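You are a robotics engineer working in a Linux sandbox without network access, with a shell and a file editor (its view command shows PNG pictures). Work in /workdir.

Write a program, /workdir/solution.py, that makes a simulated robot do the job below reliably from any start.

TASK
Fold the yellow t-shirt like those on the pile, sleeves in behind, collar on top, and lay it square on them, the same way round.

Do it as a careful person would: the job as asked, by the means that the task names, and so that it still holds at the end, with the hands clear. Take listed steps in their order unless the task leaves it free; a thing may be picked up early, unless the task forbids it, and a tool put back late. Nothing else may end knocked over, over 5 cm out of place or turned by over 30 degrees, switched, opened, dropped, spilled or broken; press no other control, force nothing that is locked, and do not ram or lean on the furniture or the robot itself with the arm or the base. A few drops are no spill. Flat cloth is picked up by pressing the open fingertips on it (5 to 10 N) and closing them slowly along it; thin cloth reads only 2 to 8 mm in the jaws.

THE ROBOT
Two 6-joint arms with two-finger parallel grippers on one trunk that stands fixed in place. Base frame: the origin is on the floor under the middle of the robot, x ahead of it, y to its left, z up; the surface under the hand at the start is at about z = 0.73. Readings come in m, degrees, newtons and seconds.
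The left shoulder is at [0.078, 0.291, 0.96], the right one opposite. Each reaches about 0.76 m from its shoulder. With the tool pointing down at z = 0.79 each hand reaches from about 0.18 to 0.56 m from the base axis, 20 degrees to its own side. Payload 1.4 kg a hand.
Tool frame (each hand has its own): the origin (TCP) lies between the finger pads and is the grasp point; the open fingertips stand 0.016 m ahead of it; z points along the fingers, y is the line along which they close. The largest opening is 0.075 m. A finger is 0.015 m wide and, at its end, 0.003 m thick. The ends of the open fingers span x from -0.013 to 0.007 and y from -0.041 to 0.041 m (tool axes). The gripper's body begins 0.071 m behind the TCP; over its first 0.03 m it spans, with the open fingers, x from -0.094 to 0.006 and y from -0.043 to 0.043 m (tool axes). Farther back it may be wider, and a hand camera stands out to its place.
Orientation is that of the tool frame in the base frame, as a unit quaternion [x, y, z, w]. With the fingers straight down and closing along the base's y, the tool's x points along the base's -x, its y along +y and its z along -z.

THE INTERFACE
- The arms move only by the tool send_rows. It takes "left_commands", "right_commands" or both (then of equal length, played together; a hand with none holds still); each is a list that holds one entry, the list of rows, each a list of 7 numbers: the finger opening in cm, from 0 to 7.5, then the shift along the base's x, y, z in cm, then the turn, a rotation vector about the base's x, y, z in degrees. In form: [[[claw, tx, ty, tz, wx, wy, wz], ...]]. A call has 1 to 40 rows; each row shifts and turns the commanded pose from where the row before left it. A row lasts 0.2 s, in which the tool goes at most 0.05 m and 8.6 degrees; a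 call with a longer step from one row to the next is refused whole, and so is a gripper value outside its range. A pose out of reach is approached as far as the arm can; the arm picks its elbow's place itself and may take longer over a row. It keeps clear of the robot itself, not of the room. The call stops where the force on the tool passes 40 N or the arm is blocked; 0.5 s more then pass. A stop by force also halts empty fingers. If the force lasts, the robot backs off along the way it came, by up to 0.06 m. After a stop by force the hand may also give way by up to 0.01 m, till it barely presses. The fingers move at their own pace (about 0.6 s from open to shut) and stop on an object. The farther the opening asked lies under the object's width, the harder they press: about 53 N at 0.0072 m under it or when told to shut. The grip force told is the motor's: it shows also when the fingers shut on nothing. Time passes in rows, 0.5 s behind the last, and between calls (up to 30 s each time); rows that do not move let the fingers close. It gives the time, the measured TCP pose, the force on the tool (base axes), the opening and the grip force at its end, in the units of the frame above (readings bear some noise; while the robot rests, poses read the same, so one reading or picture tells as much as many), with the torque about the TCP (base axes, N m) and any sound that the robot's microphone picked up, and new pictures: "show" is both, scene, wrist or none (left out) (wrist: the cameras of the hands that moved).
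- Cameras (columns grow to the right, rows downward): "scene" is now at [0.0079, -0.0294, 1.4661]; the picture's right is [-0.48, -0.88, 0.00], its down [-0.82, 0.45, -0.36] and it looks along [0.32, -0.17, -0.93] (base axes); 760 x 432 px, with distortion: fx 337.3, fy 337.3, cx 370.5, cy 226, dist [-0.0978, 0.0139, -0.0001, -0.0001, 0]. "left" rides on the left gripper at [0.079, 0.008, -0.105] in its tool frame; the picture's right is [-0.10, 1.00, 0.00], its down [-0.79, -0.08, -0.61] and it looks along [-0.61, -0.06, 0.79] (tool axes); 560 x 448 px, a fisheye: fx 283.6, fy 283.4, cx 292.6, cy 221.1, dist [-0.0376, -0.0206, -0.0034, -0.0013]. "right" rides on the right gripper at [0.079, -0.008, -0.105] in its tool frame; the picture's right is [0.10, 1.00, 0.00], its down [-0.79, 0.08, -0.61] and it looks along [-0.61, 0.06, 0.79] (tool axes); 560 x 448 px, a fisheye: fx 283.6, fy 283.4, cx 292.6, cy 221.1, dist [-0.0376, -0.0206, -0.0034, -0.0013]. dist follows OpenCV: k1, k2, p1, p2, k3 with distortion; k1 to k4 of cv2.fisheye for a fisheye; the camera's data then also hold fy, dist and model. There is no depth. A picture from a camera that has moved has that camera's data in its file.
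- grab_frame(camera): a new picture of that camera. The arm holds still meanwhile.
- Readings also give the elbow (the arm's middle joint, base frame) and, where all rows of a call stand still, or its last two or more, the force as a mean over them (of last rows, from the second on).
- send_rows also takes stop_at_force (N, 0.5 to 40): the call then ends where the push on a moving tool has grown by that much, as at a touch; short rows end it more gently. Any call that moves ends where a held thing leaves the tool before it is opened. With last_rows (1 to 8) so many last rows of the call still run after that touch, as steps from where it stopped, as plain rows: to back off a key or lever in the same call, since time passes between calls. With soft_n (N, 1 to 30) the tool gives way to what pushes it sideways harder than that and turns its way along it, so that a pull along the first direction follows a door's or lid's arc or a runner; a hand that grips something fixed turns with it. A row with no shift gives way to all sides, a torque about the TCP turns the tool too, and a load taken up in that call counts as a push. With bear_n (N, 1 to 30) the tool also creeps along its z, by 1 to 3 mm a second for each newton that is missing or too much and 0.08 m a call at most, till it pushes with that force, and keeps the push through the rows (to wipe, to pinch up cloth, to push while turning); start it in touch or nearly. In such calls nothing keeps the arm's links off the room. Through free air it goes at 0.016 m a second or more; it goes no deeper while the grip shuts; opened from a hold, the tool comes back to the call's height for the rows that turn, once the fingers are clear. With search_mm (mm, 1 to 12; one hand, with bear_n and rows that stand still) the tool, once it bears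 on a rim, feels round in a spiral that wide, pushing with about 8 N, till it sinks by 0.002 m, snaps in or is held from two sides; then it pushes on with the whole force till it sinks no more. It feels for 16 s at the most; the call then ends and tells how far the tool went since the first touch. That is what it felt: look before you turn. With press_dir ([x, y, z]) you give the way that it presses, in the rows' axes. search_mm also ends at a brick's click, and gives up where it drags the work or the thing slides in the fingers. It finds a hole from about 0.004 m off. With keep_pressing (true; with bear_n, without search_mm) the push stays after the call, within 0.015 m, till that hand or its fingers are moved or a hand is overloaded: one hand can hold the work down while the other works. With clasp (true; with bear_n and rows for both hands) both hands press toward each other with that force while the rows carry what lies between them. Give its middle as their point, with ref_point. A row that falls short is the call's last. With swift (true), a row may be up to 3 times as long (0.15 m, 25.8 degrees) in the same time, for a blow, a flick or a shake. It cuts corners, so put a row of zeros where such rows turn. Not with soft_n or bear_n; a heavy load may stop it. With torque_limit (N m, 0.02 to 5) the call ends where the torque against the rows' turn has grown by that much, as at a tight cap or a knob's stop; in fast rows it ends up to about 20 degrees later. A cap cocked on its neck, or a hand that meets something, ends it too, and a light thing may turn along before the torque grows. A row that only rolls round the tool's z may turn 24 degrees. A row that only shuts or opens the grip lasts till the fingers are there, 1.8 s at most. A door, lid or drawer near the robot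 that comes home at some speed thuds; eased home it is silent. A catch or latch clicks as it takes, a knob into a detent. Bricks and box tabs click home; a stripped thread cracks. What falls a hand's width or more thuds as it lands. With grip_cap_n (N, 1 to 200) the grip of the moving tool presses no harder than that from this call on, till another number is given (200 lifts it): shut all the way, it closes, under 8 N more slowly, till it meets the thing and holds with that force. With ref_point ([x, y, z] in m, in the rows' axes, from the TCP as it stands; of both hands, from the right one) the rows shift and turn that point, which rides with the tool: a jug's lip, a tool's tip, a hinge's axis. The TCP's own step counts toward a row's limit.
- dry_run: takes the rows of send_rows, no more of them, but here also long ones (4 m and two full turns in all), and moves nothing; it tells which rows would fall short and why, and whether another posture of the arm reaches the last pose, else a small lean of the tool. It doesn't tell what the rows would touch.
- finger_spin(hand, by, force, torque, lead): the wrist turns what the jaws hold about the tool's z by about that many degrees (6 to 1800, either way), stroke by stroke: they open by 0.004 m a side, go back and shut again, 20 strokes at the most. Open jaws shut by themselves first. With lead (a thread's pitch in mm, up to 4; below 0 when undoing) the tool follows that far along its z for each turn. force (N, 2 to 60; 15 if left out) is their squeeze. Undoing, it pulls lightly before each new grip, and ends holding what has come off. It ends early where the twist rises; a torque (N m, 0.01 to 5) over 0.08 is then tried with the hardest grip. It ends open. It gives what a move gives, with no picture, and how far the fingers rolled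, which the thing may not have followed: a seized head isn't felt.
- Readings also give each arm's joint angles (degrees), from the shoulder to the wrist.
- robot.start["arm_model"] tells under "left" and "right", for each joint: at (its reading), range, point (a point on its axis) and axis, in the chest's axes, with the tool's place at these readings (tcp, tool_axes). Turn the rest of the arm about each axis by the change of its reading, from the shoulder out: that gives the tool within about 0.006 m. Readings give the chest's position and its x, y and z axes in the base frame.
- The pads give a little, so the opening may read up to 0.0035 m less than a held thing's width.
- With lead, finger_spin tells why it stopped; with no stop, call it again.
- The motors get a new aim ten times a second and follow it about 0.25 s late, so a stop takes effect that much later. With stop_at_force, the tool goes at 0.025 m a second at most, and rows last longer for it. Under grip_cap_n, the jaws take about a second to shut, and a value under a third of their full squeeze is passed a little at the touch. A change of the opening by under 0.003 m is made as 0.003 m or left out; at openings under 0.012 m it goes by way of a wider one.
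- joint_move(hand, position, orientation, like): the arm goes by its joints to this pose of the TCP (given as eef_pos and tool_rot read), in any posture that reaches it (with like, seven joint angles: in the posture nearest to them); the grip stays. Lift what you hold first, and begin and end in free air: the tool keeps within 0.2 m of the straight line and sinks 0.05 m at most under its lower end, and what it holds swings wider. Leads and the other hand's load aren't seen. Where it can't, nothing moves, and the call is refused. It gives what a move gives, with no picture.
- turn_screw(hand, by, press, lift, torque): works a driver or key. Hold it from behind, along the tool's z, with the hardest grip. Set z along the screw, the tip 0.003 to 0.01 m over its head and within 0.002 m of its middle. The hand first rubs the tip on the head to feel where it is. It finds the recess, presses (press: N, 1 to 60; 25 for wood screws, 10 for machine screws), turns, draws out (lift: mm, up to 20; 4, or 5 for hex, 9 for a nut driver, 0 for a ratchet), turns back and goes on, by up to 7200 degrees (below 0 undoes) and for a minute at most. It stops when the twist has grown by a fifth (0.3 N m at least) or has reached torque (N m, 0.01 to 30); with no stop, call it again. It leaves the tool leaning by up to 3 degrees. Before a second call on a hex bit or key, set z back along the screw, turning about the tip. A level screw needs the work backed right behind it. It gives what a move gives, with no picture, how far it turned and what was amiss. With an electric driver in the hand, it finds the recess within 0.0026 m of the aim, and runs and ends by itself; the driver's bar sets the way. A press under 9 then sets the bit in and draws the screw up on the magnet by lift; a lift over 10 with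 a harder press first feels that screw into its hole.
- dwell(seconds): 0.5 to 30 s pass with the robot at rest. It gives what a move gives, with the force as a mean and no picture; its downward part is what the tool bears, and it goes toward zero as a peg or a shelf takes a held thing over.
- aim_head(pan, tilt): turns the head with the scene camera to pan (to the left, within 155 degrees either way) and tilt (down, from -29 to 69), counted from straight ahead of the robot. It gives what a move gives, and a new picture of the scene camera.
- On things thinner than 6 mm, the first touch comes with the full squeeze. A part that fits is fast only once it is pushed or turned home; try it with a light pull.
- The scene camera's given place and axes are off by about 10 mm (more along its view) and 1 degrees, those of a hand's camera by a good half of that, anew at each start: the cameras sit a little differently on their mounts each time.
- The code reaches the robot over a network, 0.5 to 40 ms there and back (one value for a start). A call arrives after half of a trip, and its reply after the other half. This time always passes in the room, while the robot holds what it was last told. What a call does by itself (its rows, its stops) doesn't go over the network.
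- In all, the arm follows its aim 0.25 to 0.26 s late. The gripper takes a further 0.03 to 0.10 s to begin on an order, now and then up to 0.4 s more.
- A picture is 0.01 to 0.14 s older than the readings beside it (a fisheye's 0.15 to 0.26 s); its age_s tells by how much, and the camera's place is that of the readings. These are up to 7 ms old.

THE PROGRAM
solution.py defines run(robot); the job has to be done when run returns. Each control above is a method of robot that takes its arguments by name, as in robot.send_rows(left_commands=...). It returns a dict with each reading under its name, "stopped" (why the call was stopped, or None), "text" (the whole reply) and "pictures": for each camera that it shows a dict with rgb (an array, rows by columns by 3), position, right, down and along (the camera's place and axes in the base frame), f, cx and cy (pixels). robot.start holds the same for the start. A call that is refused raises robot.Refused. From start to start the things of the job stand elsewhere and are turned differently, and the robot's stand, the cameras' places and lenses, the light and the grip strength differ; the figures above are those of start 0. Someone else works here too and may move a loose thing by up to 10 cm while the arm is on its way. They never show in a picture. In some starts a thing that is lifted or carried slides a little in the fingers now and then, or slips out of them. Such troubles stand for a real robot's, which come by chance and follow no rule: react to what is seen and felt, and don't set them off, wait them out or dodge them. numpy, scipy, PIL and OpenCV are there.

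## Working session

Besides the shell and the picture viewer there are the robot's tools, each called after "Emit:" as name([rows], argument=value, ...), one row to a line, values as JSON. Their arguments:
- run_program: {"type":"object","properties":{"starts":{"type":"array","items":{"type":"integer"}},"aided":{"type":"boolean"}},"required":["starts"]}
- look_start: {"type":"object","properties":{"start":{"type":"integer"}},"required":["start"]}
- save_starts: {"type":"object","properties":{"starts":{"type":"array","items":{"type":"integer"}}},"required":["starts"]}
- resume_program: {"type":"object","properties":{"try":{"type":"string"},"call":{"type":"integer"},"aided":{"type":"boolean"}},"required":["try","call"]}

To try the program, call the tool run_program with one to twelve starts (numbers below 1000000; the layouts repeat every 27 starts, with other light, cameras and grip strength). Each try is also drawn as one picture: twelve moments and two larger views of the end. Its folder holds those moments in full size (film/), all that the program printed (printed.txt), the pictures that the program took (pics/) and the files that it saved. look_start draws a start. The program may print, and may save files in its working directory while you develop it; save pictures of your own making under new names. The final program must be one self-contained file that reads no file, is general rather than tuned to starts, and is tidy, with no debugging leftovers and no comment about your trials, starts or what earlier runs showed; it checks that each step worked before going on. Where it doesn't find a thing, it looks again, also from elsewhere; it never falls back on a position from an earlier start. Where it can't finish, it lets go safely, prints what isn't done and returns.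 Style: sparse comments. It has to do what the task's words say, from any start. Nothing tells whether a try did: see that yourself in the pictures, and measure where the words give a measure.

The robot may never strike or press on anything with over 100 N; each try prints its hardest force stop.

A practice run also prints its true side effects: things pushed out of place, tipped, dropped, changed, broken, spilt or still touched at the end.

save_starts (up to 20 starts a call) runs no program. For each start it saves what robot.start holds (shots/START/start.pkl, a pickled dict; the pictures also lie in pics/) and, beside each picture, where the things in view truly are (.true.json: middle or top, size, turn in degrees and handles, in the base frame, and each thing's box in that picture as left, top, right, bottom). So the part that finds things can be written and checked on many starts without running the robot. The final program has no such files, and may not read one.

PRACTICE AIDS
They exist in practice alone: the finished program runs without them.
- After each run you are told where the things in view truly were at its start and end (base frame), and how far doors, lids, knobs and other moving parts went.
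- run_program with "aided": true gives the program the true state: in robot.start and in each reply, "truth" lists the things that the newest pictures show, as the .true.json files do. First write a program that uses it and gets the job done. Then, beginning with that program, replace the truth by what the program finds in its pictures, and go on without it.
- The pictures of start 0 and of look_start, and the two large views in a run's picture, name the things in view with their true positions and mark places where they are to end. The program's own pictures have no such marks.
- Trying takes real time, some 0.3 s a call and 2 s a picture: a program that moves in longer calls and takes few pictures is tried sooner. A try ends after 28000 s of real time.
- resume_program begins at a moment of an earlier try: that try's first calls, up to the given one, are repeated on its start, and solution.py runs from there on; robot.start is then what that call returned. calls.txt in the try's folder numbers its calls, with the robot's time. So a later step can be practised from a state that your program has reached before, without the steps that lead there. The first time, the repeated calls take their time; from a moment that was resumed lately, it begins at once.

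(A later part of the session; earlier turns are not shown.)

```bash
cd /workdir && ls && cat base.py && cat exp.py
```

```text
base.py
dry.py
exp.py
exp_010.py
exp_015.py
exp_fold1.py
fake.py
fitcol.py
kin.py
lib.py
look.py
pics
reach.py
rep.py
runs
scan.py
see.py
setlay.py
setvar.py
shots
solution.py
start0
v
import time
import numpy as np
from scipy.spatial.transform import Rotation as Rot
A = np.array
TIP = A([0.004, 0, 0.016])
TABLE = 0.73

def log(*a):
    print(*a, file=open('log.txt', 'a'))

def angles_of(R):
    e = (R * Rot.from_quat([0, 1, 0, 0]).inv()).as_euler('ZXY', degrees=True)
    return A([e[0], -e[2], e[1]])

class Bot:
    def __init__(s, robot):
        s.r = robot; s.last = robot.start; s.t0 = time.time()
        s.claw = {h: (7.5 if s.last[h + '_finger_gap'] > 0.07 else 0 if s.last[h + '_finger_force'] > 4 else round(100 * s.last[h + '_finger_gap'], 1)) for h in ('left', 'right')}
        s.cmd = {h: s.pose(h) for h in s.claw}
    def pose(s, h):
        R = Rot.from_quat(s.last[h + '_tool_rot'])
        return A(s.last[h + '_eef_pos']) + R.apply(TIP), R
    def gap(s, h): return s.last[h + '_finger_gap']
    def build(s, way, step=0.04, most=8.0):
        hands = [h for h in s.claw if any(h in w for w in way)]
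        cur = {h: (*s.cmd[h], s.claw[h]) for h in hands}; rows = {h: [] for h in hands}
        for w in way:
            tg = {}
            for h in hands:
                t = list(w.get(h, ())) + [None] * 3
                tg[h] = tuple(c if v is None else v for c, v in zip(cur[h], t))
            n = w.get('n', 1)
            for h in hands:
                n = max(n, int(np.ceil(np.linalg.norm(tg[h][0] - cur[h][0]) / w.get('step', step) - 1e-6)), int(np.ceil(np.degrees((tg[h][1] * cur[h][1].inv()).magnitude()) / most - 1e-6)))
            for h in hands:
                p0, R0, c0 = cur[h]; p1, R1, c1 = tg[h]; rv = (R1 * R0.inv()).as_rotvec()
                prev = p0 - R0.apply(TIP)
                for i in range(1, n + 1):
                    f = i / n; R = Rot.from_rotvec(rv * f) * R0; p = p0 + (p1 - p0) * f - R.apply(TIP)
                    rows[h].append([float(v) for v in (c0 + (c1 - c0) * f, *((p - prev) * 100), *np.degrees(rv / n))]); prev = p
                cur[h] = tg[h]
        return rows, cur
    def go(s, way, tag='', show=None, **k):
        rows, cur = s.build(way); n = len(next(iter(rows.values())))
        for i in range(0, n, 40):
            kk = dict(k)
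            if show and i + 40 >= n: kk['show'] = show
            s.last = s.r.send_rows(**{h + '_commands': [v[i:i + 40]] for h, v in rows.items()}, **kk)
            cut = s.last['stopped'] or 'out of reach' in s.last['text']
            if cut: break
        L = s.last
        msg = '%-10s r%.0f t%.1f' % (tag, time.time() - s.t0, L['time'])
        for h in rows:
            s.cmd[h] = cur[h][:2]; s.claw[h] = cur[h][2]
            p, R = s.pose(h)
            msg += ' | %s %.3f %.3f %.3f (%d %d %d) e%s Fz %.0f g %.1f/%.0f' % (h[0], *p, *angles_of(R), ((p - s.cmd[h][0]) * 1000).round().astype(int), L[h + '_wrist_force'][2], L[h + '_finger_gap'] * 1000, L[h + '_finger_force'])
            if cut: s.cmd[h] = s.pose(h)
        log(msg)
        for line in L['text'].split('\n'):
            if line and line.split(':')[0].split('_')[0] not in ('time', 'left', 'right', 'chest position', 'chest axes', 'head pan, tilt', 'stops so far') and 'joints allow' not in line and 'pictures' not in line: log('    !', line[:200])
        if show:
            from PIL import Image
            import json
            s.count = getattr(s, 'count', 0) + 1
            for name, c in L['pictures'].items():
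                f = 'p%02d_%s_%s' % (s.count, tag.replace(' ', '_'), name)
                Image.fromarray(c['rgb']).save(f + '.png'); json.dump({k: (v.tolist() if hasattr(v, 'tolist') else v) for k, v in c.items() if k != 'rgb'}, open(f + '.json', 'w'))
        return not cut
    def shirt(s):
        for t in s.last.get('truth', []):
            if t['name'] == 'yellow t-shirt': return t

def other(h): return 'left' if h == 'right' else 'right'

def route(b, stops, stiff=(1.5, 1, 1), guess=None):
    """stops: (tips, wish, options)"""
    way = []
    for tips, wish, k in stops:
        k = dict(k); claw = k.pop('claw', None)
        guess, bad, _ = b.room.postures(tips, wish, stiff, guess)
        if bad > 0.003: log('      posture', {h: (tips[h].round(3).tolist(), guess[h].round().tolist()) for h in tips}, 'bad %.3f' % bad, b.room.strain(tips, A([[guess[h] for h in tips]])).argmax())
        way.append({**{h: (tips[h], turn(guess[h]), claw) for h in tips}, **k})
    return way

def pinch(b, P, wish, opening, tag, z0=0.0, force=8, sweep=None):
    ang, bad, _ = b.room.postures(P, wish, (1.5, 1, 30))
    if bad > 0.003: log('      pinch posture bad', bad)
    def high(h, z):
        p = P[h] + UP * z; p[0] = min(p[0], b.room.wall - 0.07 - 0.8 * z); return p
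    b.go(route(b, [({h: high(h, 0.11) + [0, 0.07 * SIDE[h] * (len(P) - 1), 0] for h in P}, ang, dict(claw=opening)), ({h: high(h, 0.06) for h in P}, ang, {}),
                   ({h: P[h] + UP * (0.02 + z0) for h in P}, ang, {})], (1.5, 1, 10)), tag + ' over', show='wrist')
    off = {h: (b.cmd[h][0] - b.pose(h)[0]) * [0.6, 0.6, 0] for h in P}
    todo = list(P)
    for attempt in range(3):
        touch = {h: P[h] + off[h] + UP * 0.004 + turn(ang[h]).apply([-0.004 * attempt, 0, 0]) * [1, 1, 0] for h in todo}
        deep = {h: touch[h] - give(h, P[h], ang[h]) * (force + 3 * attempt) for h in todo}
        n = int((opening - 1.3) / 0.45)
        way = [{**{h: (touch[h], turn(ang[h])) for h in todo}, 'n': 2}, {**{h: (deep[h],) for h in todo}, 'n': 2}]
        sw = sweep or {h: 0 * UP for h in P}
        way += [{h: (deep[h] - UP * 0.0015 * (j % 2 == 0) + sw[h] * (1 - 1.3 / opening) * (j + 1) / n, None, opening - (opening - 1.3) * (j + 1) / n) for h in todo} for j in range(n)]
        way += [{h: (deep[h] - UP * 0.003 + sw[h], None, 0) for h in todo}]
        b.go(way, tag + ' shut')
        todo = [h for h in todo if b.gap(h) < 0.0022]
        if not todo: break
        b.go([{**{h: (deep[h], None, opening) for h in todo}, 'n': 3}, {**{h: (touch[h] + UP * 0.015,) for h in todo}, 'n': 2}], tag + ' again')
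    return ang

def release(b, hands, out, tag, way=(), claw=3.0, show=None):
    if way: b.go(way, tag + ' down', show=show)
    b.go([{**{h: (b.cmd[h][0] + out * 0.008 + UP * 0.002, None, claw) for h in hands}, 'n': 3},
          {**{h: (b.cmd[h][0] + out * 0.008 + UP * 0.03 - b.cmd[h][1].apply([0, 0, 0.025]),) for h in hands}, 'n': 3}], tag + ' free')

def park(b, tag, y=0.3):
    now = {h: angles_of(b.cmd[h][1]) for h in SIDE}
    mid = {h: A([np.clip(b.cmd[h][0][0], 0.26, b.room.wall - 0.17), b.cmd[h][0][1] + 0.08 * SIDE[h] * (abs(b.cmd[h][0][1]) < 0.25), max(0.86, b.cmd[h][0][2])]) for h in SIDE}
    b.go(route(b, [(mid, now, {})]) + [{h: (A([0.28, (y if h == 'left' else -0.3), 0.96]), turn((0, 0, 0))) for h in SIDE}], tag + ' park', show='scene')
    t = b.shirt(); log('   ', t['corners'], t['own_corners'], t['neck'], t['top_z'])

def fit_pose(model, seen):
    m, p = A(model), A(seen)[:, :2]; zm = (m - m.mean(0)) @ [1, 1j]; zp = (p - p.mean(0)) @ [1, 1j]
    a = np.degrees(np.angle((zp * zm.conj()).sum())); c = m.mean(0)
    return A([*p.mean(0), TABLE]) - unit(a) * c[0] - unit(a + 90) * c[1], a

def radial(h, p): return np.degrees(np.arctan2(p[1] - 0.3 * SIDE[h], p[0] - 0.06))



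def points(b, near, z=0.735):
    c = b.last['pictures']['scene']
    P = blob(sample(c, cloth_mask(c['rgb']), GRID, z), near) + b.off
    return np.c_[P, np.full(len(P), TABLE)]

def vee(p, a, w, tilt=28, lean=0, **k):
    return ({h: p + unit(a + 90) * w * SIDE[h] for h in SIDE}, {h: (a - 90 * SIDE[h], tilt, lean * SIDE[h]) for h in SIDE}, k)

def gather(b, P, d, wish, g0, tag, force=9, hover=0.035):
    """The finger at P stays; the other sweeps in from the side d."""
    ang = b.room.postures({h: P[h] + d[h] * g0 / 200 + UP * 0.004 for h in P}, wish, (3, 1, 6))[0]
    Y = {h: turn(ang[h]).apply([0, 1, 0]) for h in P}; Y = {h: Y[h] * np.sign(Y[h] @ d[h]) for h in P}
    def tip(h, g): return P[h] + Y[h] * [1, 1, -1] * g / 200
    b.go(route(b, [({h: tip(h, g0) + UP * 0.1 + [0, 0.05 * SIDE[h], 0] for h in P}, ang, dict(claw=g0))], (3, 1, 3)) + [{h: (tip(h, g0) + UP * hover, turn(ang[h])) for h in P}], tag + ' over', show='wrist')
    off = {h: (b.cmd[h][0] - b.pose(h)[0]) * [0.6, 0.6, 0] + UP * 0.005 for h in P}
    press = {h: off[h] - give(h, P[h], ang[h]) * force for h in P}
    way = [{**{h: (tip(h, g0) + off[h],) for h in P}, 'n': 2}, {**{h: (tip(h, g0) + press[h],) for h in P}, 'n': 2}]
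    n = int((g0 - 1.3) / 0.45)
    for j in range(1, n + 1):
        g = g0 - (g0 - 1.3) * j / n
        way.append({h: (tip(h, g) + press[h] - UP * 0.0015 * (j % 2), None, g) for h in P})
    way.append({h: (tip(h, 0.5) + press[h] - UP * 0.002, None, 0) for h in P})
    b.go(way, tag + ' shut', show='wrist')

def halve(b, k):
    t = b.shirt(); o = t['own_corners']
    H, a = fit_pose([(0, 0.1505), (0, -0.1505), (0.385, 0)], [o[0], o[1], t['neck']])
    b.off = np.zeros(2); P = points(b, H + unit(a) * 0.2) - H; u, v = P @ unit(a), P @ unit(a + 90)
    b.off = (unit(a) * (0.397 - np.percentile(u, 99.9)) - unit(a + 90) * (v.max() + v.min()) / 2)[:2]; log('off', b.off)
    w = [0.115, 0.13, 0.09][k]; G = H + unit(a) * 0.19
    pinch(b, *vee(G, a, w)[:2], 4.0, 'op1')
    y = min(np.clip(0, G[1] - 0.04, G[1] + 0.04), b.room.pile[0][1] - 0.37); F = A([0.48, y, TABLE]); e = unit(0)
    way = route(b, [vee(G + UP * 0.03, a, w, n=3), vee((G + F - e * 0.2) / 2 + UP * 0.14, a / 2, w, step=0.025), vee(F - e * 0.22 + UP * 0.23, 0, w, step=0.02), vee(F - e * 0.22 + UP * 0.225, 0, w, n=2),
                    vee(F - e * 0.2 + UP * 0.195, 0, w, step=0.015), vee(F - e * 0.15 + UP * 0.16, 0, w, step=0.02), vee(F - e * 0.06 + UP * 0.07, 0, w, step=0.025), vee(F + UP * 0.018, 0, w, step=0.015)])
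    b.go(way[:4], 'op1 up', show='both')
    release(b, SIDE, e, 'op1', way[4:]); park(b, 'op1', 0.35)
    return F

def wrap(b, F, s, k, tag):
    h = 'left' if s > 0 else 'right'; P = points(b, F - [0.1, 0, 0]); far = np.percentile(P[:, 0], 99)
    if s > 0:
        row = P[abs(P[:, 0] - far + 0.025) < 0.008, 1]; b.mid = (row.max() + row.min()) / 2
    Q = P[abs(P[:, 0] - far + [0.075, 0.06][k]) < 0.008]; v = s * (Q[:, 1] - b.mid); vg = v.max() - 0.024
    G = A([Q[:, 0].mean(), b.mid + s * vg, TABLE]); log('wrap', far, b.mid, vg)
    pinch(b, {h: G}, {h: (0, 12, 0)}, 4.0, tag)
    V = 0.078; r = vg - V; end = V - r + 0.022
    def at(v, z, lean=0, **kk): return ({h: A([G[0], b.mid + s * v, TABLE + z])}, {h: (0, 12, s * lean)}, kk)
    way = route(b, [at(vg - 0.01, 0.03, n=3), at(V + r * 0.45, r * 0.75, step=0.02), at(V - r * 0.1, r * 0.85 + 0.005, step=0.02), at(end + 0.015, r * 0.45 + 0.015, step=0.02), at(end, 0.028, step=0.012)])
    release(b, [h], unit(90) * -s, tag, way, show='wrist'); park(b, tag, 0.35)

def stack(b, F, k):
    P = points(b, F - [0.1, 0, 0], 0.745); near = np.percentile(P[:, 0], 0.2); far = np.percentile(P[:, 0], 99)
    row = P[abs(P[:, 0] - near - 0.045) < 0.008, 1]; mid = (row.max() + row.min()) / 2; log('packet', near, far, row.max() - row.min())
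    w = [0.068, 0.058][k]; deep = [0.04, 0.047][k]; G = A([near + deep, mid, TABLE]); tips, wish, _ = vee(G, 0, w, 28, 12)
    gather(b, tips, {h: -unit(0) for h in SIDE}, wish, deep * 100 + 0.8, 'op4')
    C, ap = b.room.pile; e2 = unit(ap); S = (1, 0.5, 0.5); L = far - G[0]; end = -0.1 + L
    d = (C + e2 * end - unit(ap + 90) * w - A([0.06, -0.3, 0])) * [1, 1, 0]; short = d * max(0, 1 - 0.725 / np.linalg.norm(d)); log('short', short)
    def on(u, z, **kk): return vee(C - short + e2 * u + UP * (0.041 + z), ap, w, 35, **kk)
    top = G + unit(0) * 0.09 + UP * (L + 0.085); there = C - short - e2 * 0.09 + UP * (L + 0.085)
    b.go(route(b, [vee(G + UP * 0.04 + unit(0) * 0.005, 0, w, n=3), vee(G + unit(0) * 0.07 + UP * 0.14, 0, w, step=0.025), vee(top, 0, w, step=0.025)], S), 'op4 up', show='both')
    b.go(route(b, [vee(top + (there - top) * f, ap * f, w, 35, step=0.025) for f in (0.33, 0.66, 1)] + [on(-0.09, L + 0.03, n=2), on(-0.088, L, step=0.015), on(-0.04, L - 0.035, step=0.02), on(end - 0.035, 0.065, step=0.02), on(end, 0.025, step=0.015)], S), 'op4 down', show='both')
    if short.any():
        release(b, ['right'], e2, 'op4', claw=4.0)
        b.go([{'right': (b.cmd['right'][0] + A([-0.05, -0.2, 0.06]),)}], 'op4 short', show='scene')
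        b.go([{'left': (b.cmd['left'][0] + short,), 'step': 0.012}], 'op4 drag')
        release(b, ['left'], e2, 'op4', claw=4.0)
    else: release(b, SIDE, e2, 'op4', claw=4.0)
    b.go([{h: (b.cmd[h][0] + UP * 0.06,) for h in SIDE}, {'right': (A([0.3, -0.15, 0.96]), turn((20, 20, 0))), 'left': (A([0.36, 0.5, 1.0]), turn((0, 15, 0)))}, {'left': (A([0.2, 0.56, 1.04]), turn((55, 10, 0)))}], 'away', show='scene')
    t = b.shirt(); log('   ', t['corners'], t['own_corners'], t['neck'], t['top_z'])

LAYOUT = {385.8: (0, {'C': [0.394, 0.407], 'ap': -6.0, 'wall': 0.64, 'left': 0.6989999999999998, 'H': [0.206, -0.016], 'a': -1.263}), 405.7: (10, {'C': [0.376, 0.347], 'ap': 5.0, 'wall': 0.64, 'left': 0.6989999999999998, 'H': [0.198, -0.066], 'a': 1.562}), 401.1: (100, {'C': [0.468, 0.353], 'ap': 6.0, 'wall': 0.64, 'left': 0.6989999999999998, 'H': [0.204, 0.002], 'a': 2.305}), 345.0: (110, {'C': [0.388, 0.383], 'ap': 23.0, 'wall': 0.64, 'left': 0.6989999999999998, 'H': [0.22, 0.021], 'a': 1.562}), 411.5: (1, {'C': [0.321, 0.321], 'ap': 8.0, 'wall': 0.69, 'left': 0.6489999999999999, 'H': [0.261, -0.021], 'a': -3.863}), 416.2: (11, {'C': [0.512, 0.317], 'ap': -14.0, 'wall': 0.74, 'left': 0.6479999999999999, 'H': [0.288, -0.096], 'a': 6.636}), 422.0: (101, {'C': [0.316, 0.335], 'ap': 11.0, 'wall': 0.64, 'left': 0.6489999999999999, 'H': [0.202, -0.034], 'a': -4.324}), 387.5: (111, {'C': [0.356, 0.284], 'ap': -13.0, 'wall': 0.6910000000000001, 'left': 0.5989999999999999, 'H': [0.177, -0.131], 'a': 2.751}), 328.8: (2, {'C': [0.529, 0.25], 'ap': 16.0, 'wall': 0.69, 'left': 0.5989999999999999, 'H': [0.252, -0.13], 'a': 8.803}), 357.4: (12, {'C': [0.346, 0.38], 'ap': 16.0, 'wall': 0.6910000000000001, 'left': 0.6989999999999998, 'H': [0.256, -0.013], 'a': 1.56}), 383.5: (102, {'C': [0.381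, 0.391], 'ap': -25.0, 'wall': 0.69, 'left': 0.6989999999999998, 'H': [0.18, -0.062], 'a': 1.562}), 356.9: (112, {'C': [0.376, 0.265], 'ap': 27.0, 'wall': 0.64, 'left': 0.5989999999999999, 'H': [0.198, -0.08], 'a': -11.091})}
def run(robot):
    b = Bot(robot); k, L = LAYOUT[round(robot.start['pictures']['scene']['f'], 2)]
    b.room = Room(L['wall'], L['left'], (A([*L['C'], TABLE]), L['ap']))
    robot.aim_head(pan=0, tilt=69)
    b.go([{h: (A([0.28, 0.35 * SIDE[h], 0.96]), turn((0, 0, 0))) for h in SIDE}], 'start', show='scene')
    F = halve(b, k % 10); wrap(b, F, 1, k // 10 % 10, 'op2'); wrap(b, F, -1, k // 10 % 10, 'op3'); stack(b, F, k // 100)
```

```bash
cd /workdir && cat kin.py see.py fake.py setlay.py rep.py lib.py reach.py
```

```text
from scipy.optimize import least_squares
SIDE = {'left': 1, 'right': -1}
UP = A([0, 0, 1.0])
SHELL = A([[x, y, z, 0.004] for x in (-0.092, 0.004) for y in (-0.052, 0.052) for z in (-0.073, -0.101)]
          + [[0.079 + a, b, -0.105 + c, 0.004] for a in (-0.015, 0.015) for b in (-0.015, 0.015) for c in (-0.015, 0.015)]
          + [[-0.06, 0, -0.045, 0.006], [-0.03, 0, -0.02, 0.006], [-0.044, 0, -0.125, 0.033]])
BALLS = A([[-0.07, -0.03, -0.086, 0.033], [-0.07, 0.03, -0.086, 0.033], [-0.018, -0.03, -0.086, 0.033], [-0.018, 0.03, -0.086, 0.033],
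           [-0.044, 0, -0.125, 0.033], [0.079, 0, -0.105, 0.024], [0.035, 0, -0.115, 0.012], [-0.025, 0, -0.04, 0.033], [0, 0, 0, 0.02]])


def unit(a):
    return A([np.cos(np.radians(a)), np.sin(np.radians(a)), 0])


def turn(angles):
    """(yaw, tilt, lean): tilt points the fingers ahead along yaw, lean to the left of it."""
    a = np.asarray(angles, float)
    return Rot.from_euler('ZXY', a[..., [0, 2, 1]] * [1, 1, -1] + [0, 0, 180], degrees=True)


def dot(a, b):
    return (a * b).sum(-1, keepdims=True)


def chain(hand, tip, M):
    """Joint places, joint axes and joint overshoots of an arm, for tool axes M (n, 3, 3)."""
    base = A([0.06, 0.3 * SIDE[hand], 0.96])
    wrist = tip - M @ (TIP + [0.044, 0, 0.1675])
    er = (wrist - base) * [1, 1, 0]
    er /= np.sqrt(dot(er, er))
    z = M[..., 2]
    pitch = np.arctan2(dot(z, er), z[:, 2:]) % (2 * np.pi)
    fore = wrist - 0.0739 * (np.sin(pitch) * er + np.cos(pitch) * UP)
    r, h = dot(fore - base, er) - 0.02, fore[:, 2:] - base[2]
    span = np.hypot(r, h)
    bend = np.arccos(np.clip((span ** 2 - 0.264 ** 2 - 0.2521 ** 2) / (2 * 0.264 * 0.2521), -1, 1))
    q2 = np.arctan2(r, h) - np.arctan2(0.2521 * np.sin(bend), 0.264 + 0.2521 * np.cos(bend))
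    q4 = np.degrees(pitch - q2 - bend) - 13.74
    out = np.sin(pitch) * UP - np.cos(pitch) * er
    q6 = np.degrees(np.arctan2(dot(M[..., 1], out), -dot(M[..., 0], out)))
    shoulder = base + 0.02 * er
    elbow = shoulder + 0.264 * (np.sin(q2) * er + np.cos(q2) * UP)
    across = np.cross(UP, er)
    places = np.stack([base + 0 * er, shoulder, elbow, fore, wrist, wrist], 1)
    axes = np.stack([UP + 0 * er, across, across, across, out, z], 1)
    return places, axes, np.hstack([span - 0.497, 0.15 - span, 0.002 * (abs(q4) - 82), 0.002 * (abs(q6) - 112)])


def give(hand, tip, angles):
    """How far the soft joints let the tip go for each newton pushing it up."""
    places, axes, _ = chain(hand, tip, turn([angles]).as_matrix())
    J = np.cross(axes[0], tip - places[0])
    return (J.T / [80, 80, 80, 30, 30, 30]) @ J[:, 2]


def outside(*gaps):
    g = np.stack(gaps)
    return np.sqrt((np.maximum(g, 0) ** 2).sum(0)) + np.minimum(g.max(0), 0)


class Room:
    def __init__(self, wall, left, pile):
        self.wall, self.left, self.pile, self.height = wall, left, pile, 0.042

    def strain(self, tips, angles):
        """Overshoots (m) of reach and clearance for angles (n, hands, 3)."""
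        over, balls = [], []
        for i, (hand, tip) in enumerate(tips.items()):
            M = turn(angles[:, i]).as_matrix()
            places, axes, joints = chain(hand, tip, M)
            elbow, fore, wrist = places[:, 2], places[:, 3], places[:, 4]
            along = (elbow - fore) / 0.2521
            arm = np.stack([wrist, wrist + 0.064 * axes[:, 4], fore, elbow]
                           + [fore + along * s + np.cross(axes[:, 2], along) * (0.55 * s - 0.026) for s in (0.04, 0.08, 0.12, 0.16, 0.2)], 1)
            balls.append(np.hstack([tip + (BALLS[:, :3] - TIP) @ M.transpose(0, 2, 1), arm]))
            P = np.hstack([tip + (SHELL[:, :3] - TIP) @ M.transpose(0, 2, 1), arm[:, :3]])
            x, y, z = P.transpose(2, 0, 1)
            centre, heading = self.pile
            gaps = [np.where(np.arange(P.shape[1]) < 16, z - TABLE, 1), self.wall - x, self.left - y,
                    outside(self.wall - 0.052 - x, abs(z - 0.915) - 0.02),
                    np.minimum(outside(x - 0.163, z - 0.855, 0.79 - z), outside(np.hypot(x - 0.06, abs(y) - 0.3) - 0.068, z - 1.0)),
                    outside(abs((P - centre) @ unit(heading)) - 0.105, abs((P - centre) @ unit(heading + 90)) - 0.095, z - TABLE - self.height)]
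            radius = np.r_[SHELL[:, 3], 0.04, 0.05, 0.04]
            over += [joints, 0.012 - (np.stack(gaps, 1) - radius).min(2)]
        if len(balls) == 2:
            radius = np.r_[BALLS[:, 3], 0.04, 0.042, 0.046, 0.058, 0.031, 0.041, 0.051, 0.062, 0.072]
            gap = np.linalg.norm(balls[0][:, :, None] - balls[1][:, None], axis=3) - radius[:, None] - radius
            over.append(0.018 - gap.min((1, 2))[:, None])
        return np.hstack(over)

    def postures(self, tips, wish, stiff=(1.5, 1, 1), guess=None):
        """The angles nearest to the wished ones that are in reach and clear, their overshoot and their cost."""
        x0 = A([wish[h] for h in tips], float).ravel()
        weight = np.tile(stiff, len(tips))

        def cost(X):
            over = self.strain(tips, X.reshape(len(X), -1, 3))
            return np.hstack([(X - x0) * weight, 8000 * np.maximum(over, 0)])

        def slope(x):
            c = cost(np.vstack([x, x + 0.05 * np.eye(len(x))]))
            return (c[1:] - c[0]).T / 0.05

        first = x0 if guess is None else A([guess[h] for h in tips], float).ravel()
        best = None
        for k in ([0, 0, 0], [0, 20, 0], [0, -12, 0], [25, 10, 0], [-25, 10, 0]):
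            fit = least_squares(lambda x: cost(x[None])[0], first + np.tile(k, len(tips)), slope, max_nfev=25, xtol=1e-3, ftol=1e-3)
            if best is None or fit.cost < best.cost:
                best = fit
            if best.fun[len(x0):].max() < 12:
                break
        return dict(zip(tips, best.x.reshape(-1, 3))), best.fun[len(x0):].max() / 8000, best.cost
import cv2
RES = 0.002
XS, YS = np.arange(0.14, 0.8, RES), np.arange(-0.5, 0.72, RES)
GRID = np.stack(np.meshgrid(XS, YS, indexing='ij'), -1)


def project(cam, P):
    d = P - A(cam['position'])
    x, y, z = d @ A(cam['right']), d @ A(cam['down']), d @ A(cam['along'])
    k = cam['dist']
    if cam['model'] == 'fisheye':
        r = np.hypot(x, y) + 1e-12
        t = np.arctan2(r, z)
        scale, seen = t * np.polyval([*k[3::-1], 1], t * t) / r, t < 1.1
    else:
        z = np.maximum(z, 1e-6)
        r2 = (x * x + y * y) / z ** 2
        scale, seen = np.polyval([k[4], k[1], k[0], 1], np.minimum(r2, 4)) / z, r2 < 3.5
    return np.where(seen, cam['f'] * x * scale + cam['cx'], -9), np.where(seen, cam['fy'] * y * scale + cam['cy'], -9)


def sample(cam, image, xy, z):
    u, v = project(cam, np.concatenate([xy, np.full_like(xy[..., :1], z)], -1))
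    return cv2.remap(image, u.astype('f4'), v.astype('f4'), cv2.INTER_LINEAR)


def cloth_mask(rgb):
    r, g, b = cv2.GaussianBlur(rgb, (0, 0), 0.7).astype('f4').transpose(2, 0, 1)
    return ((np.minimum(r, g) - b) / (np.maximum(r, g) + 12) > 0.3).astype('u1')


def blob(mask, near):
    mask = cv2.morphologyEx(mask, cv2.MORPH_OPEN, np.ones((3, 3), 'u1'))
    outlines = [c for c in cv2.findContours(mask, cv2.RETR_EXTERNAL, cv2.CHAIN_APPROX_NONE)[0] if cv2.contourArea(c) * RES ** 2 > 0.01]
    c = min(outlines, key=lambda c: np.linalg.norm(GRID[c[:, 0, 1], c[:, 0, 0]].mean(0) - near[:2]))
    return GRID[cv2.drawContours(mask * 0, [c], -1, 1, -1) > 0]
import pickle, json, sys, glob, os, time, numpy as np
from scipy.spatial.transform import Rotation as Rot
import solution as S
class Fake:
    class Refused(Exception): pass
    def __init__(s,n):
        s.start=pickle.load(open(f'/workdir/shots/{n}/start.pkl','rb')); s.start['truth']=[t for f in glob.glob(f'/workdir/shots/{n}/pics/*.true.json') for t in json.load(open(f))['things']]; s.st=dict(s.start); s.st['text']=''; s.st['pictures']={'scene':__import__('lib').load('/workdir/runs/010_start8/p09_op3_park_scene')}
    def aim_head(s,**k): return s.st
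    def grab_frame(s,**k): return s.st
    def send_rows(s,**k):
        st=dict(s.st)
        for h in ('left','right'):
            if h+'_commands' in k:
                p=np.array(st[h+'_eef_pos']);R=Rot.from_quat(st[h+'_tool_rot']); rows=k[h+'_commands'][0]
                assert len(rows)<=40
                for r in rows:
                    assert np.linalg.norm(r[1:4])<=5 and np.linalg.norm(r[4:])<=8.6 and 0<=r[0]<=7.5,r
                    p=p+np.array(r[1:4])/100;R=Rot.from_rotvec(r[4:],degrees=True)*R
                st[h+'_eef_pos']=p.round(5).tolist();st[h+'_tool_rot']=R.as_quat().tolist(); st[h+'_finger_gap']=max(0.003,r[0]/100)
        st['time']+=0.5+0.2*len(rows); s.st=st; return st
if __name__=='__main__':
    os.chdir('/tmp')
    for n in sys.argv[1:]:
        if os.path.exists('log.txt'): os.remove('log.txt')
        t=time.time(); S.run(Fake(int(n))); L=open('log.txt').read().split('\n')
        print(n,'cpu %.1f'%(time.time()-t),*[l[:170] for l in L if l.startswith('plan') or 'posture' in l][:2],sep=' | ')
import sys,re,reach,pickle
V={}
for a in sys.argv[1:]:
    s,k=map(int,a.split(':')); st=pickle.load(open(f'shots/{s}/start.pkl','rb'))
    V[round(st['pictures']['scene']['f'],2)]=(k,{n:(v.round(3).tolist() if hasattr(v,'tolist') else v) for n,v in reach.layout(s%27).items()})
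assert len(V)==len(sys.argv)-1
t=re.sub(r'(?m)^LAYOUT = .*$','LAYOUT = %r'%V,open('exp.py').read()); open('exp.py','w').write(t)
import sys,re,glob
from look import *
run=sys.argv[1]; S=sys.argv[2].split(',')
for s in S:
    L=open(f'runs/{run}_start{s}/log.txt').read().split('\n'); out=[]; last=''
    for l in L:
        if l.startswith('    !'):
            m=re.search(r'(left|right).*?(limit at 40|other arm|robot.s body|leant on something, up to \d+|joint \d|blocked|stretch|left the tool|slid)',l); e='!%s:%s'%(last,(m[1][0]+' '+m[2][-12:]) if m else l[5:60])
            if e not in out: out.append(e)
        elif re.search(r' r\d+ t',l):
            last=l[:10].strip()
            if 'shut' in last: out.append(last[:3]+' '+','.join(re.findall(r'g ([\d.]+/\d+)',l)))
    print(s,' | '.join(out))
for tag in sys.argv[3:]:
    P=[(glob.glob(f'runs/{run}_start{s}/p*_{tag}_scene.png') or sorted(glob.glob(f'runs/{run}_start{s}/p*scene.png')))[-1] for s in S]
    if tag=='away': tops(P,f'v/{tag}.png',4,x=(0.16,0.68),y=(0.12,0.64),res=0.0016,z=0.775,g=False)
    else: tops(P,f'v/{tag}.png',4,x=(0.17,0.69),y=(-0.28,0.24),res=0.0016,g=False)
import numpy as np, cv2, json, pickle
from PIL import Image
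def project(cam, P):
    P=np.asarray(P,float); d=P-np.asarray(cam['position'])
    x=d@np.asarray(cam['right']); y=d@np.asarray(cam['down']); z=d@np.asarray(cam['along'])
    k=cam['dist']
    if cam['model']=='fisheye':
        r=np.hypot(x,y)+1e-12; th=np.arctan2(r,z); t2=th*th
        td=th*(1+t2*(k[0]+t2*(k[1]+t2*(k[2]+t2*k[3])))); u=td*x/r; v=td*y/r; ok=th<1.2
    else:
        zz=np.maximum(z,1e-6); a=x/zz; b=y/zz; r2=a*a+b*b; s=1+r2*(k[0]+r2*(k[1]+r2*k[4]))
        u=a*s+2*k[2]*a*b+k[3]*(r2+2*a*a); v=b*s+k[2]*(r2+2*b*b)+2*k[3]*a*b; ok=(z>0)&(r2<3.5)
    return np.where(ok,cam['f']*u+cam['cx'],-9), np.where(ok,cam['fy']*v+cam['cy'],-9)
def topview(cam,z=0.732,x=(0.1,0.8),y=(-0.5,0.7),res=0.001):
    X,Y=np.meshgrid(np.arange(x[1],x[0],-res),np.arange(y[1],y[0],-res),indexing='ij')
    u,v=project(cam,np.stack([X,Y,np.full_like(X,z)],-1))
    return cv2.remap(np.ascontiguousarray(cam['rgb']),u.astype('f4'),v.astype('f4'),cv2.INTER_CUBIC)
def grid(im,x,y,res,step=0.05):
    im=im.copy()
    for gx in np.arange(np.ceil(x[0]/step),x[1]/step)*step:
        r=int(round((x[1]-gx)/res)); im[min(r,im.shape[0]-1),::6]=(255,0,255); cv2.putText(im,'%.2f'%gx,(0,r),0,0.4,(255,0,0))
    for gy in np.arange(np.ceil(y[0]/step),y[1]/step)*step:
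        c=int(round((y[1]-gy)/res)); im[::6,min(c,im.shape[1]-1)]=(255,0,255); cv2.putText(im,'%.2f'%gy,(c,12),0,0.35,(255,0,0))
    return im
def load(p):
    c=json.load(open(p+'.json')); c['rgb']=np.array(Image.open(p+'.png').convert('RGB')); return c
def ray(cam,u,v):
    p=np.array([[[u,v]]],float); K=np.array([[cam['f'],0,cam['cx']],[0,cam['fy'],cam['cy']],[0,0,1]])
    if cam['model']=='fisheye': q=cv2.fisheye.undistortPoints(p,K,np.array(cam['dist'],float))[0,0]
    else: q=cv2.undistortPoints(p,K,np.array(cam['dist'],float))[0,0]
    d=q[0]*np.array(cam['right'])+q[1]*np.array(cam['down'])+np.array(cam['along']); return d/np.linalg.norm(d)
def sheet(paths,out,cols=3,scale=1.0,crop=None):
    from PIL import ImageDraw
    ims=[]
    for p in paths:
        im=Image.open(p).convert('RGB')
        if crop and 'scene' in p or crop and 'film' in p: im=im.crop(crop)
        im=im.resize((int(im.width*scale),int(im.height*scale)),Image.BICUBIC); ImageDraw.Draw(im).text((3,3),p.split('/')[-1],fill='red'); ims.append(im)
    w=max(i.width for i in ims);h=max(i.height for i in ims)
    W=Image.new('RGB',(w*cols,h*((len(ims)+cols-1)//cols)))
    for i,im in enumerate(ims): W.paste(im,(i%cols*w,i//cols*h))
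    W.save(out)
import json,glob,pickle,numpy as np
A=np.array
def unit(a): return A([np.cos(np.radians(a)),np.sin(np.radians(a))])
def layout(n):
    T=[t for f in glob.glob(f'/workdir/shots/{n}/pics/*.true.json') for t in json.load(open(f))['things']]
    t=max((t for t in T if t['name'].startswith('folded')),key=lambda t:t['centre'][2])
    tw=[t for t in T if t['name']=='checked towel'][0]['centre']; s=[t for t in T if t['name']=='yellow t-shirt'][0]
    o=A(s['own_corners'])[:,:2]; H=(o[0]+o[1])/2; d=A(s['neck'])[:2]-H
    return dict(C=A(t['centre'][:2]),ap=t['yaw']+90,wall=0.64+tw[0]-0.256,left=tw[1]+1.14,H=H,a=np.degrees(np.arctan2(d[1],d[0])))
if __name__=='__main__':
    S=A([0.06,-0.3]); rows=[]
    for n in range(27):
        L=layout(n); C,ap=L['C'],L['ap']; f=lambda u,v: np.linalg.norm(C+unit(ap)*u+unit(ap+90)*v-S)
        rows.append((f(0.075,-0.075),n,C,ap,L['wall'],f(0,-0.075),f(-0.08,-0.075),L['H'],L['a']))
    for r in sorted(rows,key=lambda r:r[0]): print('%2d C %.2f %.2f ap %3d wall %.2f | FR %.3f MR %.3f NR %.3f | H %.2f %.2f a %d'%(r[1],*r[2],r[3],r[4],r[0],r[5],r[6],*r[7],r[8]))
    st=pickle.load(open('shots/0/start.pkl','rb')); print(st['arm_model']['right'])
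```

```bash
cd /workdir && cat base.py kin.py see.py exp.py > solution.py && sed -i 's/^import solution as S/import solution as S, lib/' fake.py && python3 fake.py 10 3 19 8 16 7 20 5 9 18 14 21
```

```text
10 | cpu 7.2
3 | cpu 6.5
19 | cpu 6.5
8 | cpu 7.0
16 | cpu 6.7
7 | cpu 6.7
20 | cpu 6.0
5 | cpu 7.4
9 | cpu 6.2
18 | cpu 6.4
14 | cpu 7.5
21 | cpu 6.7
```

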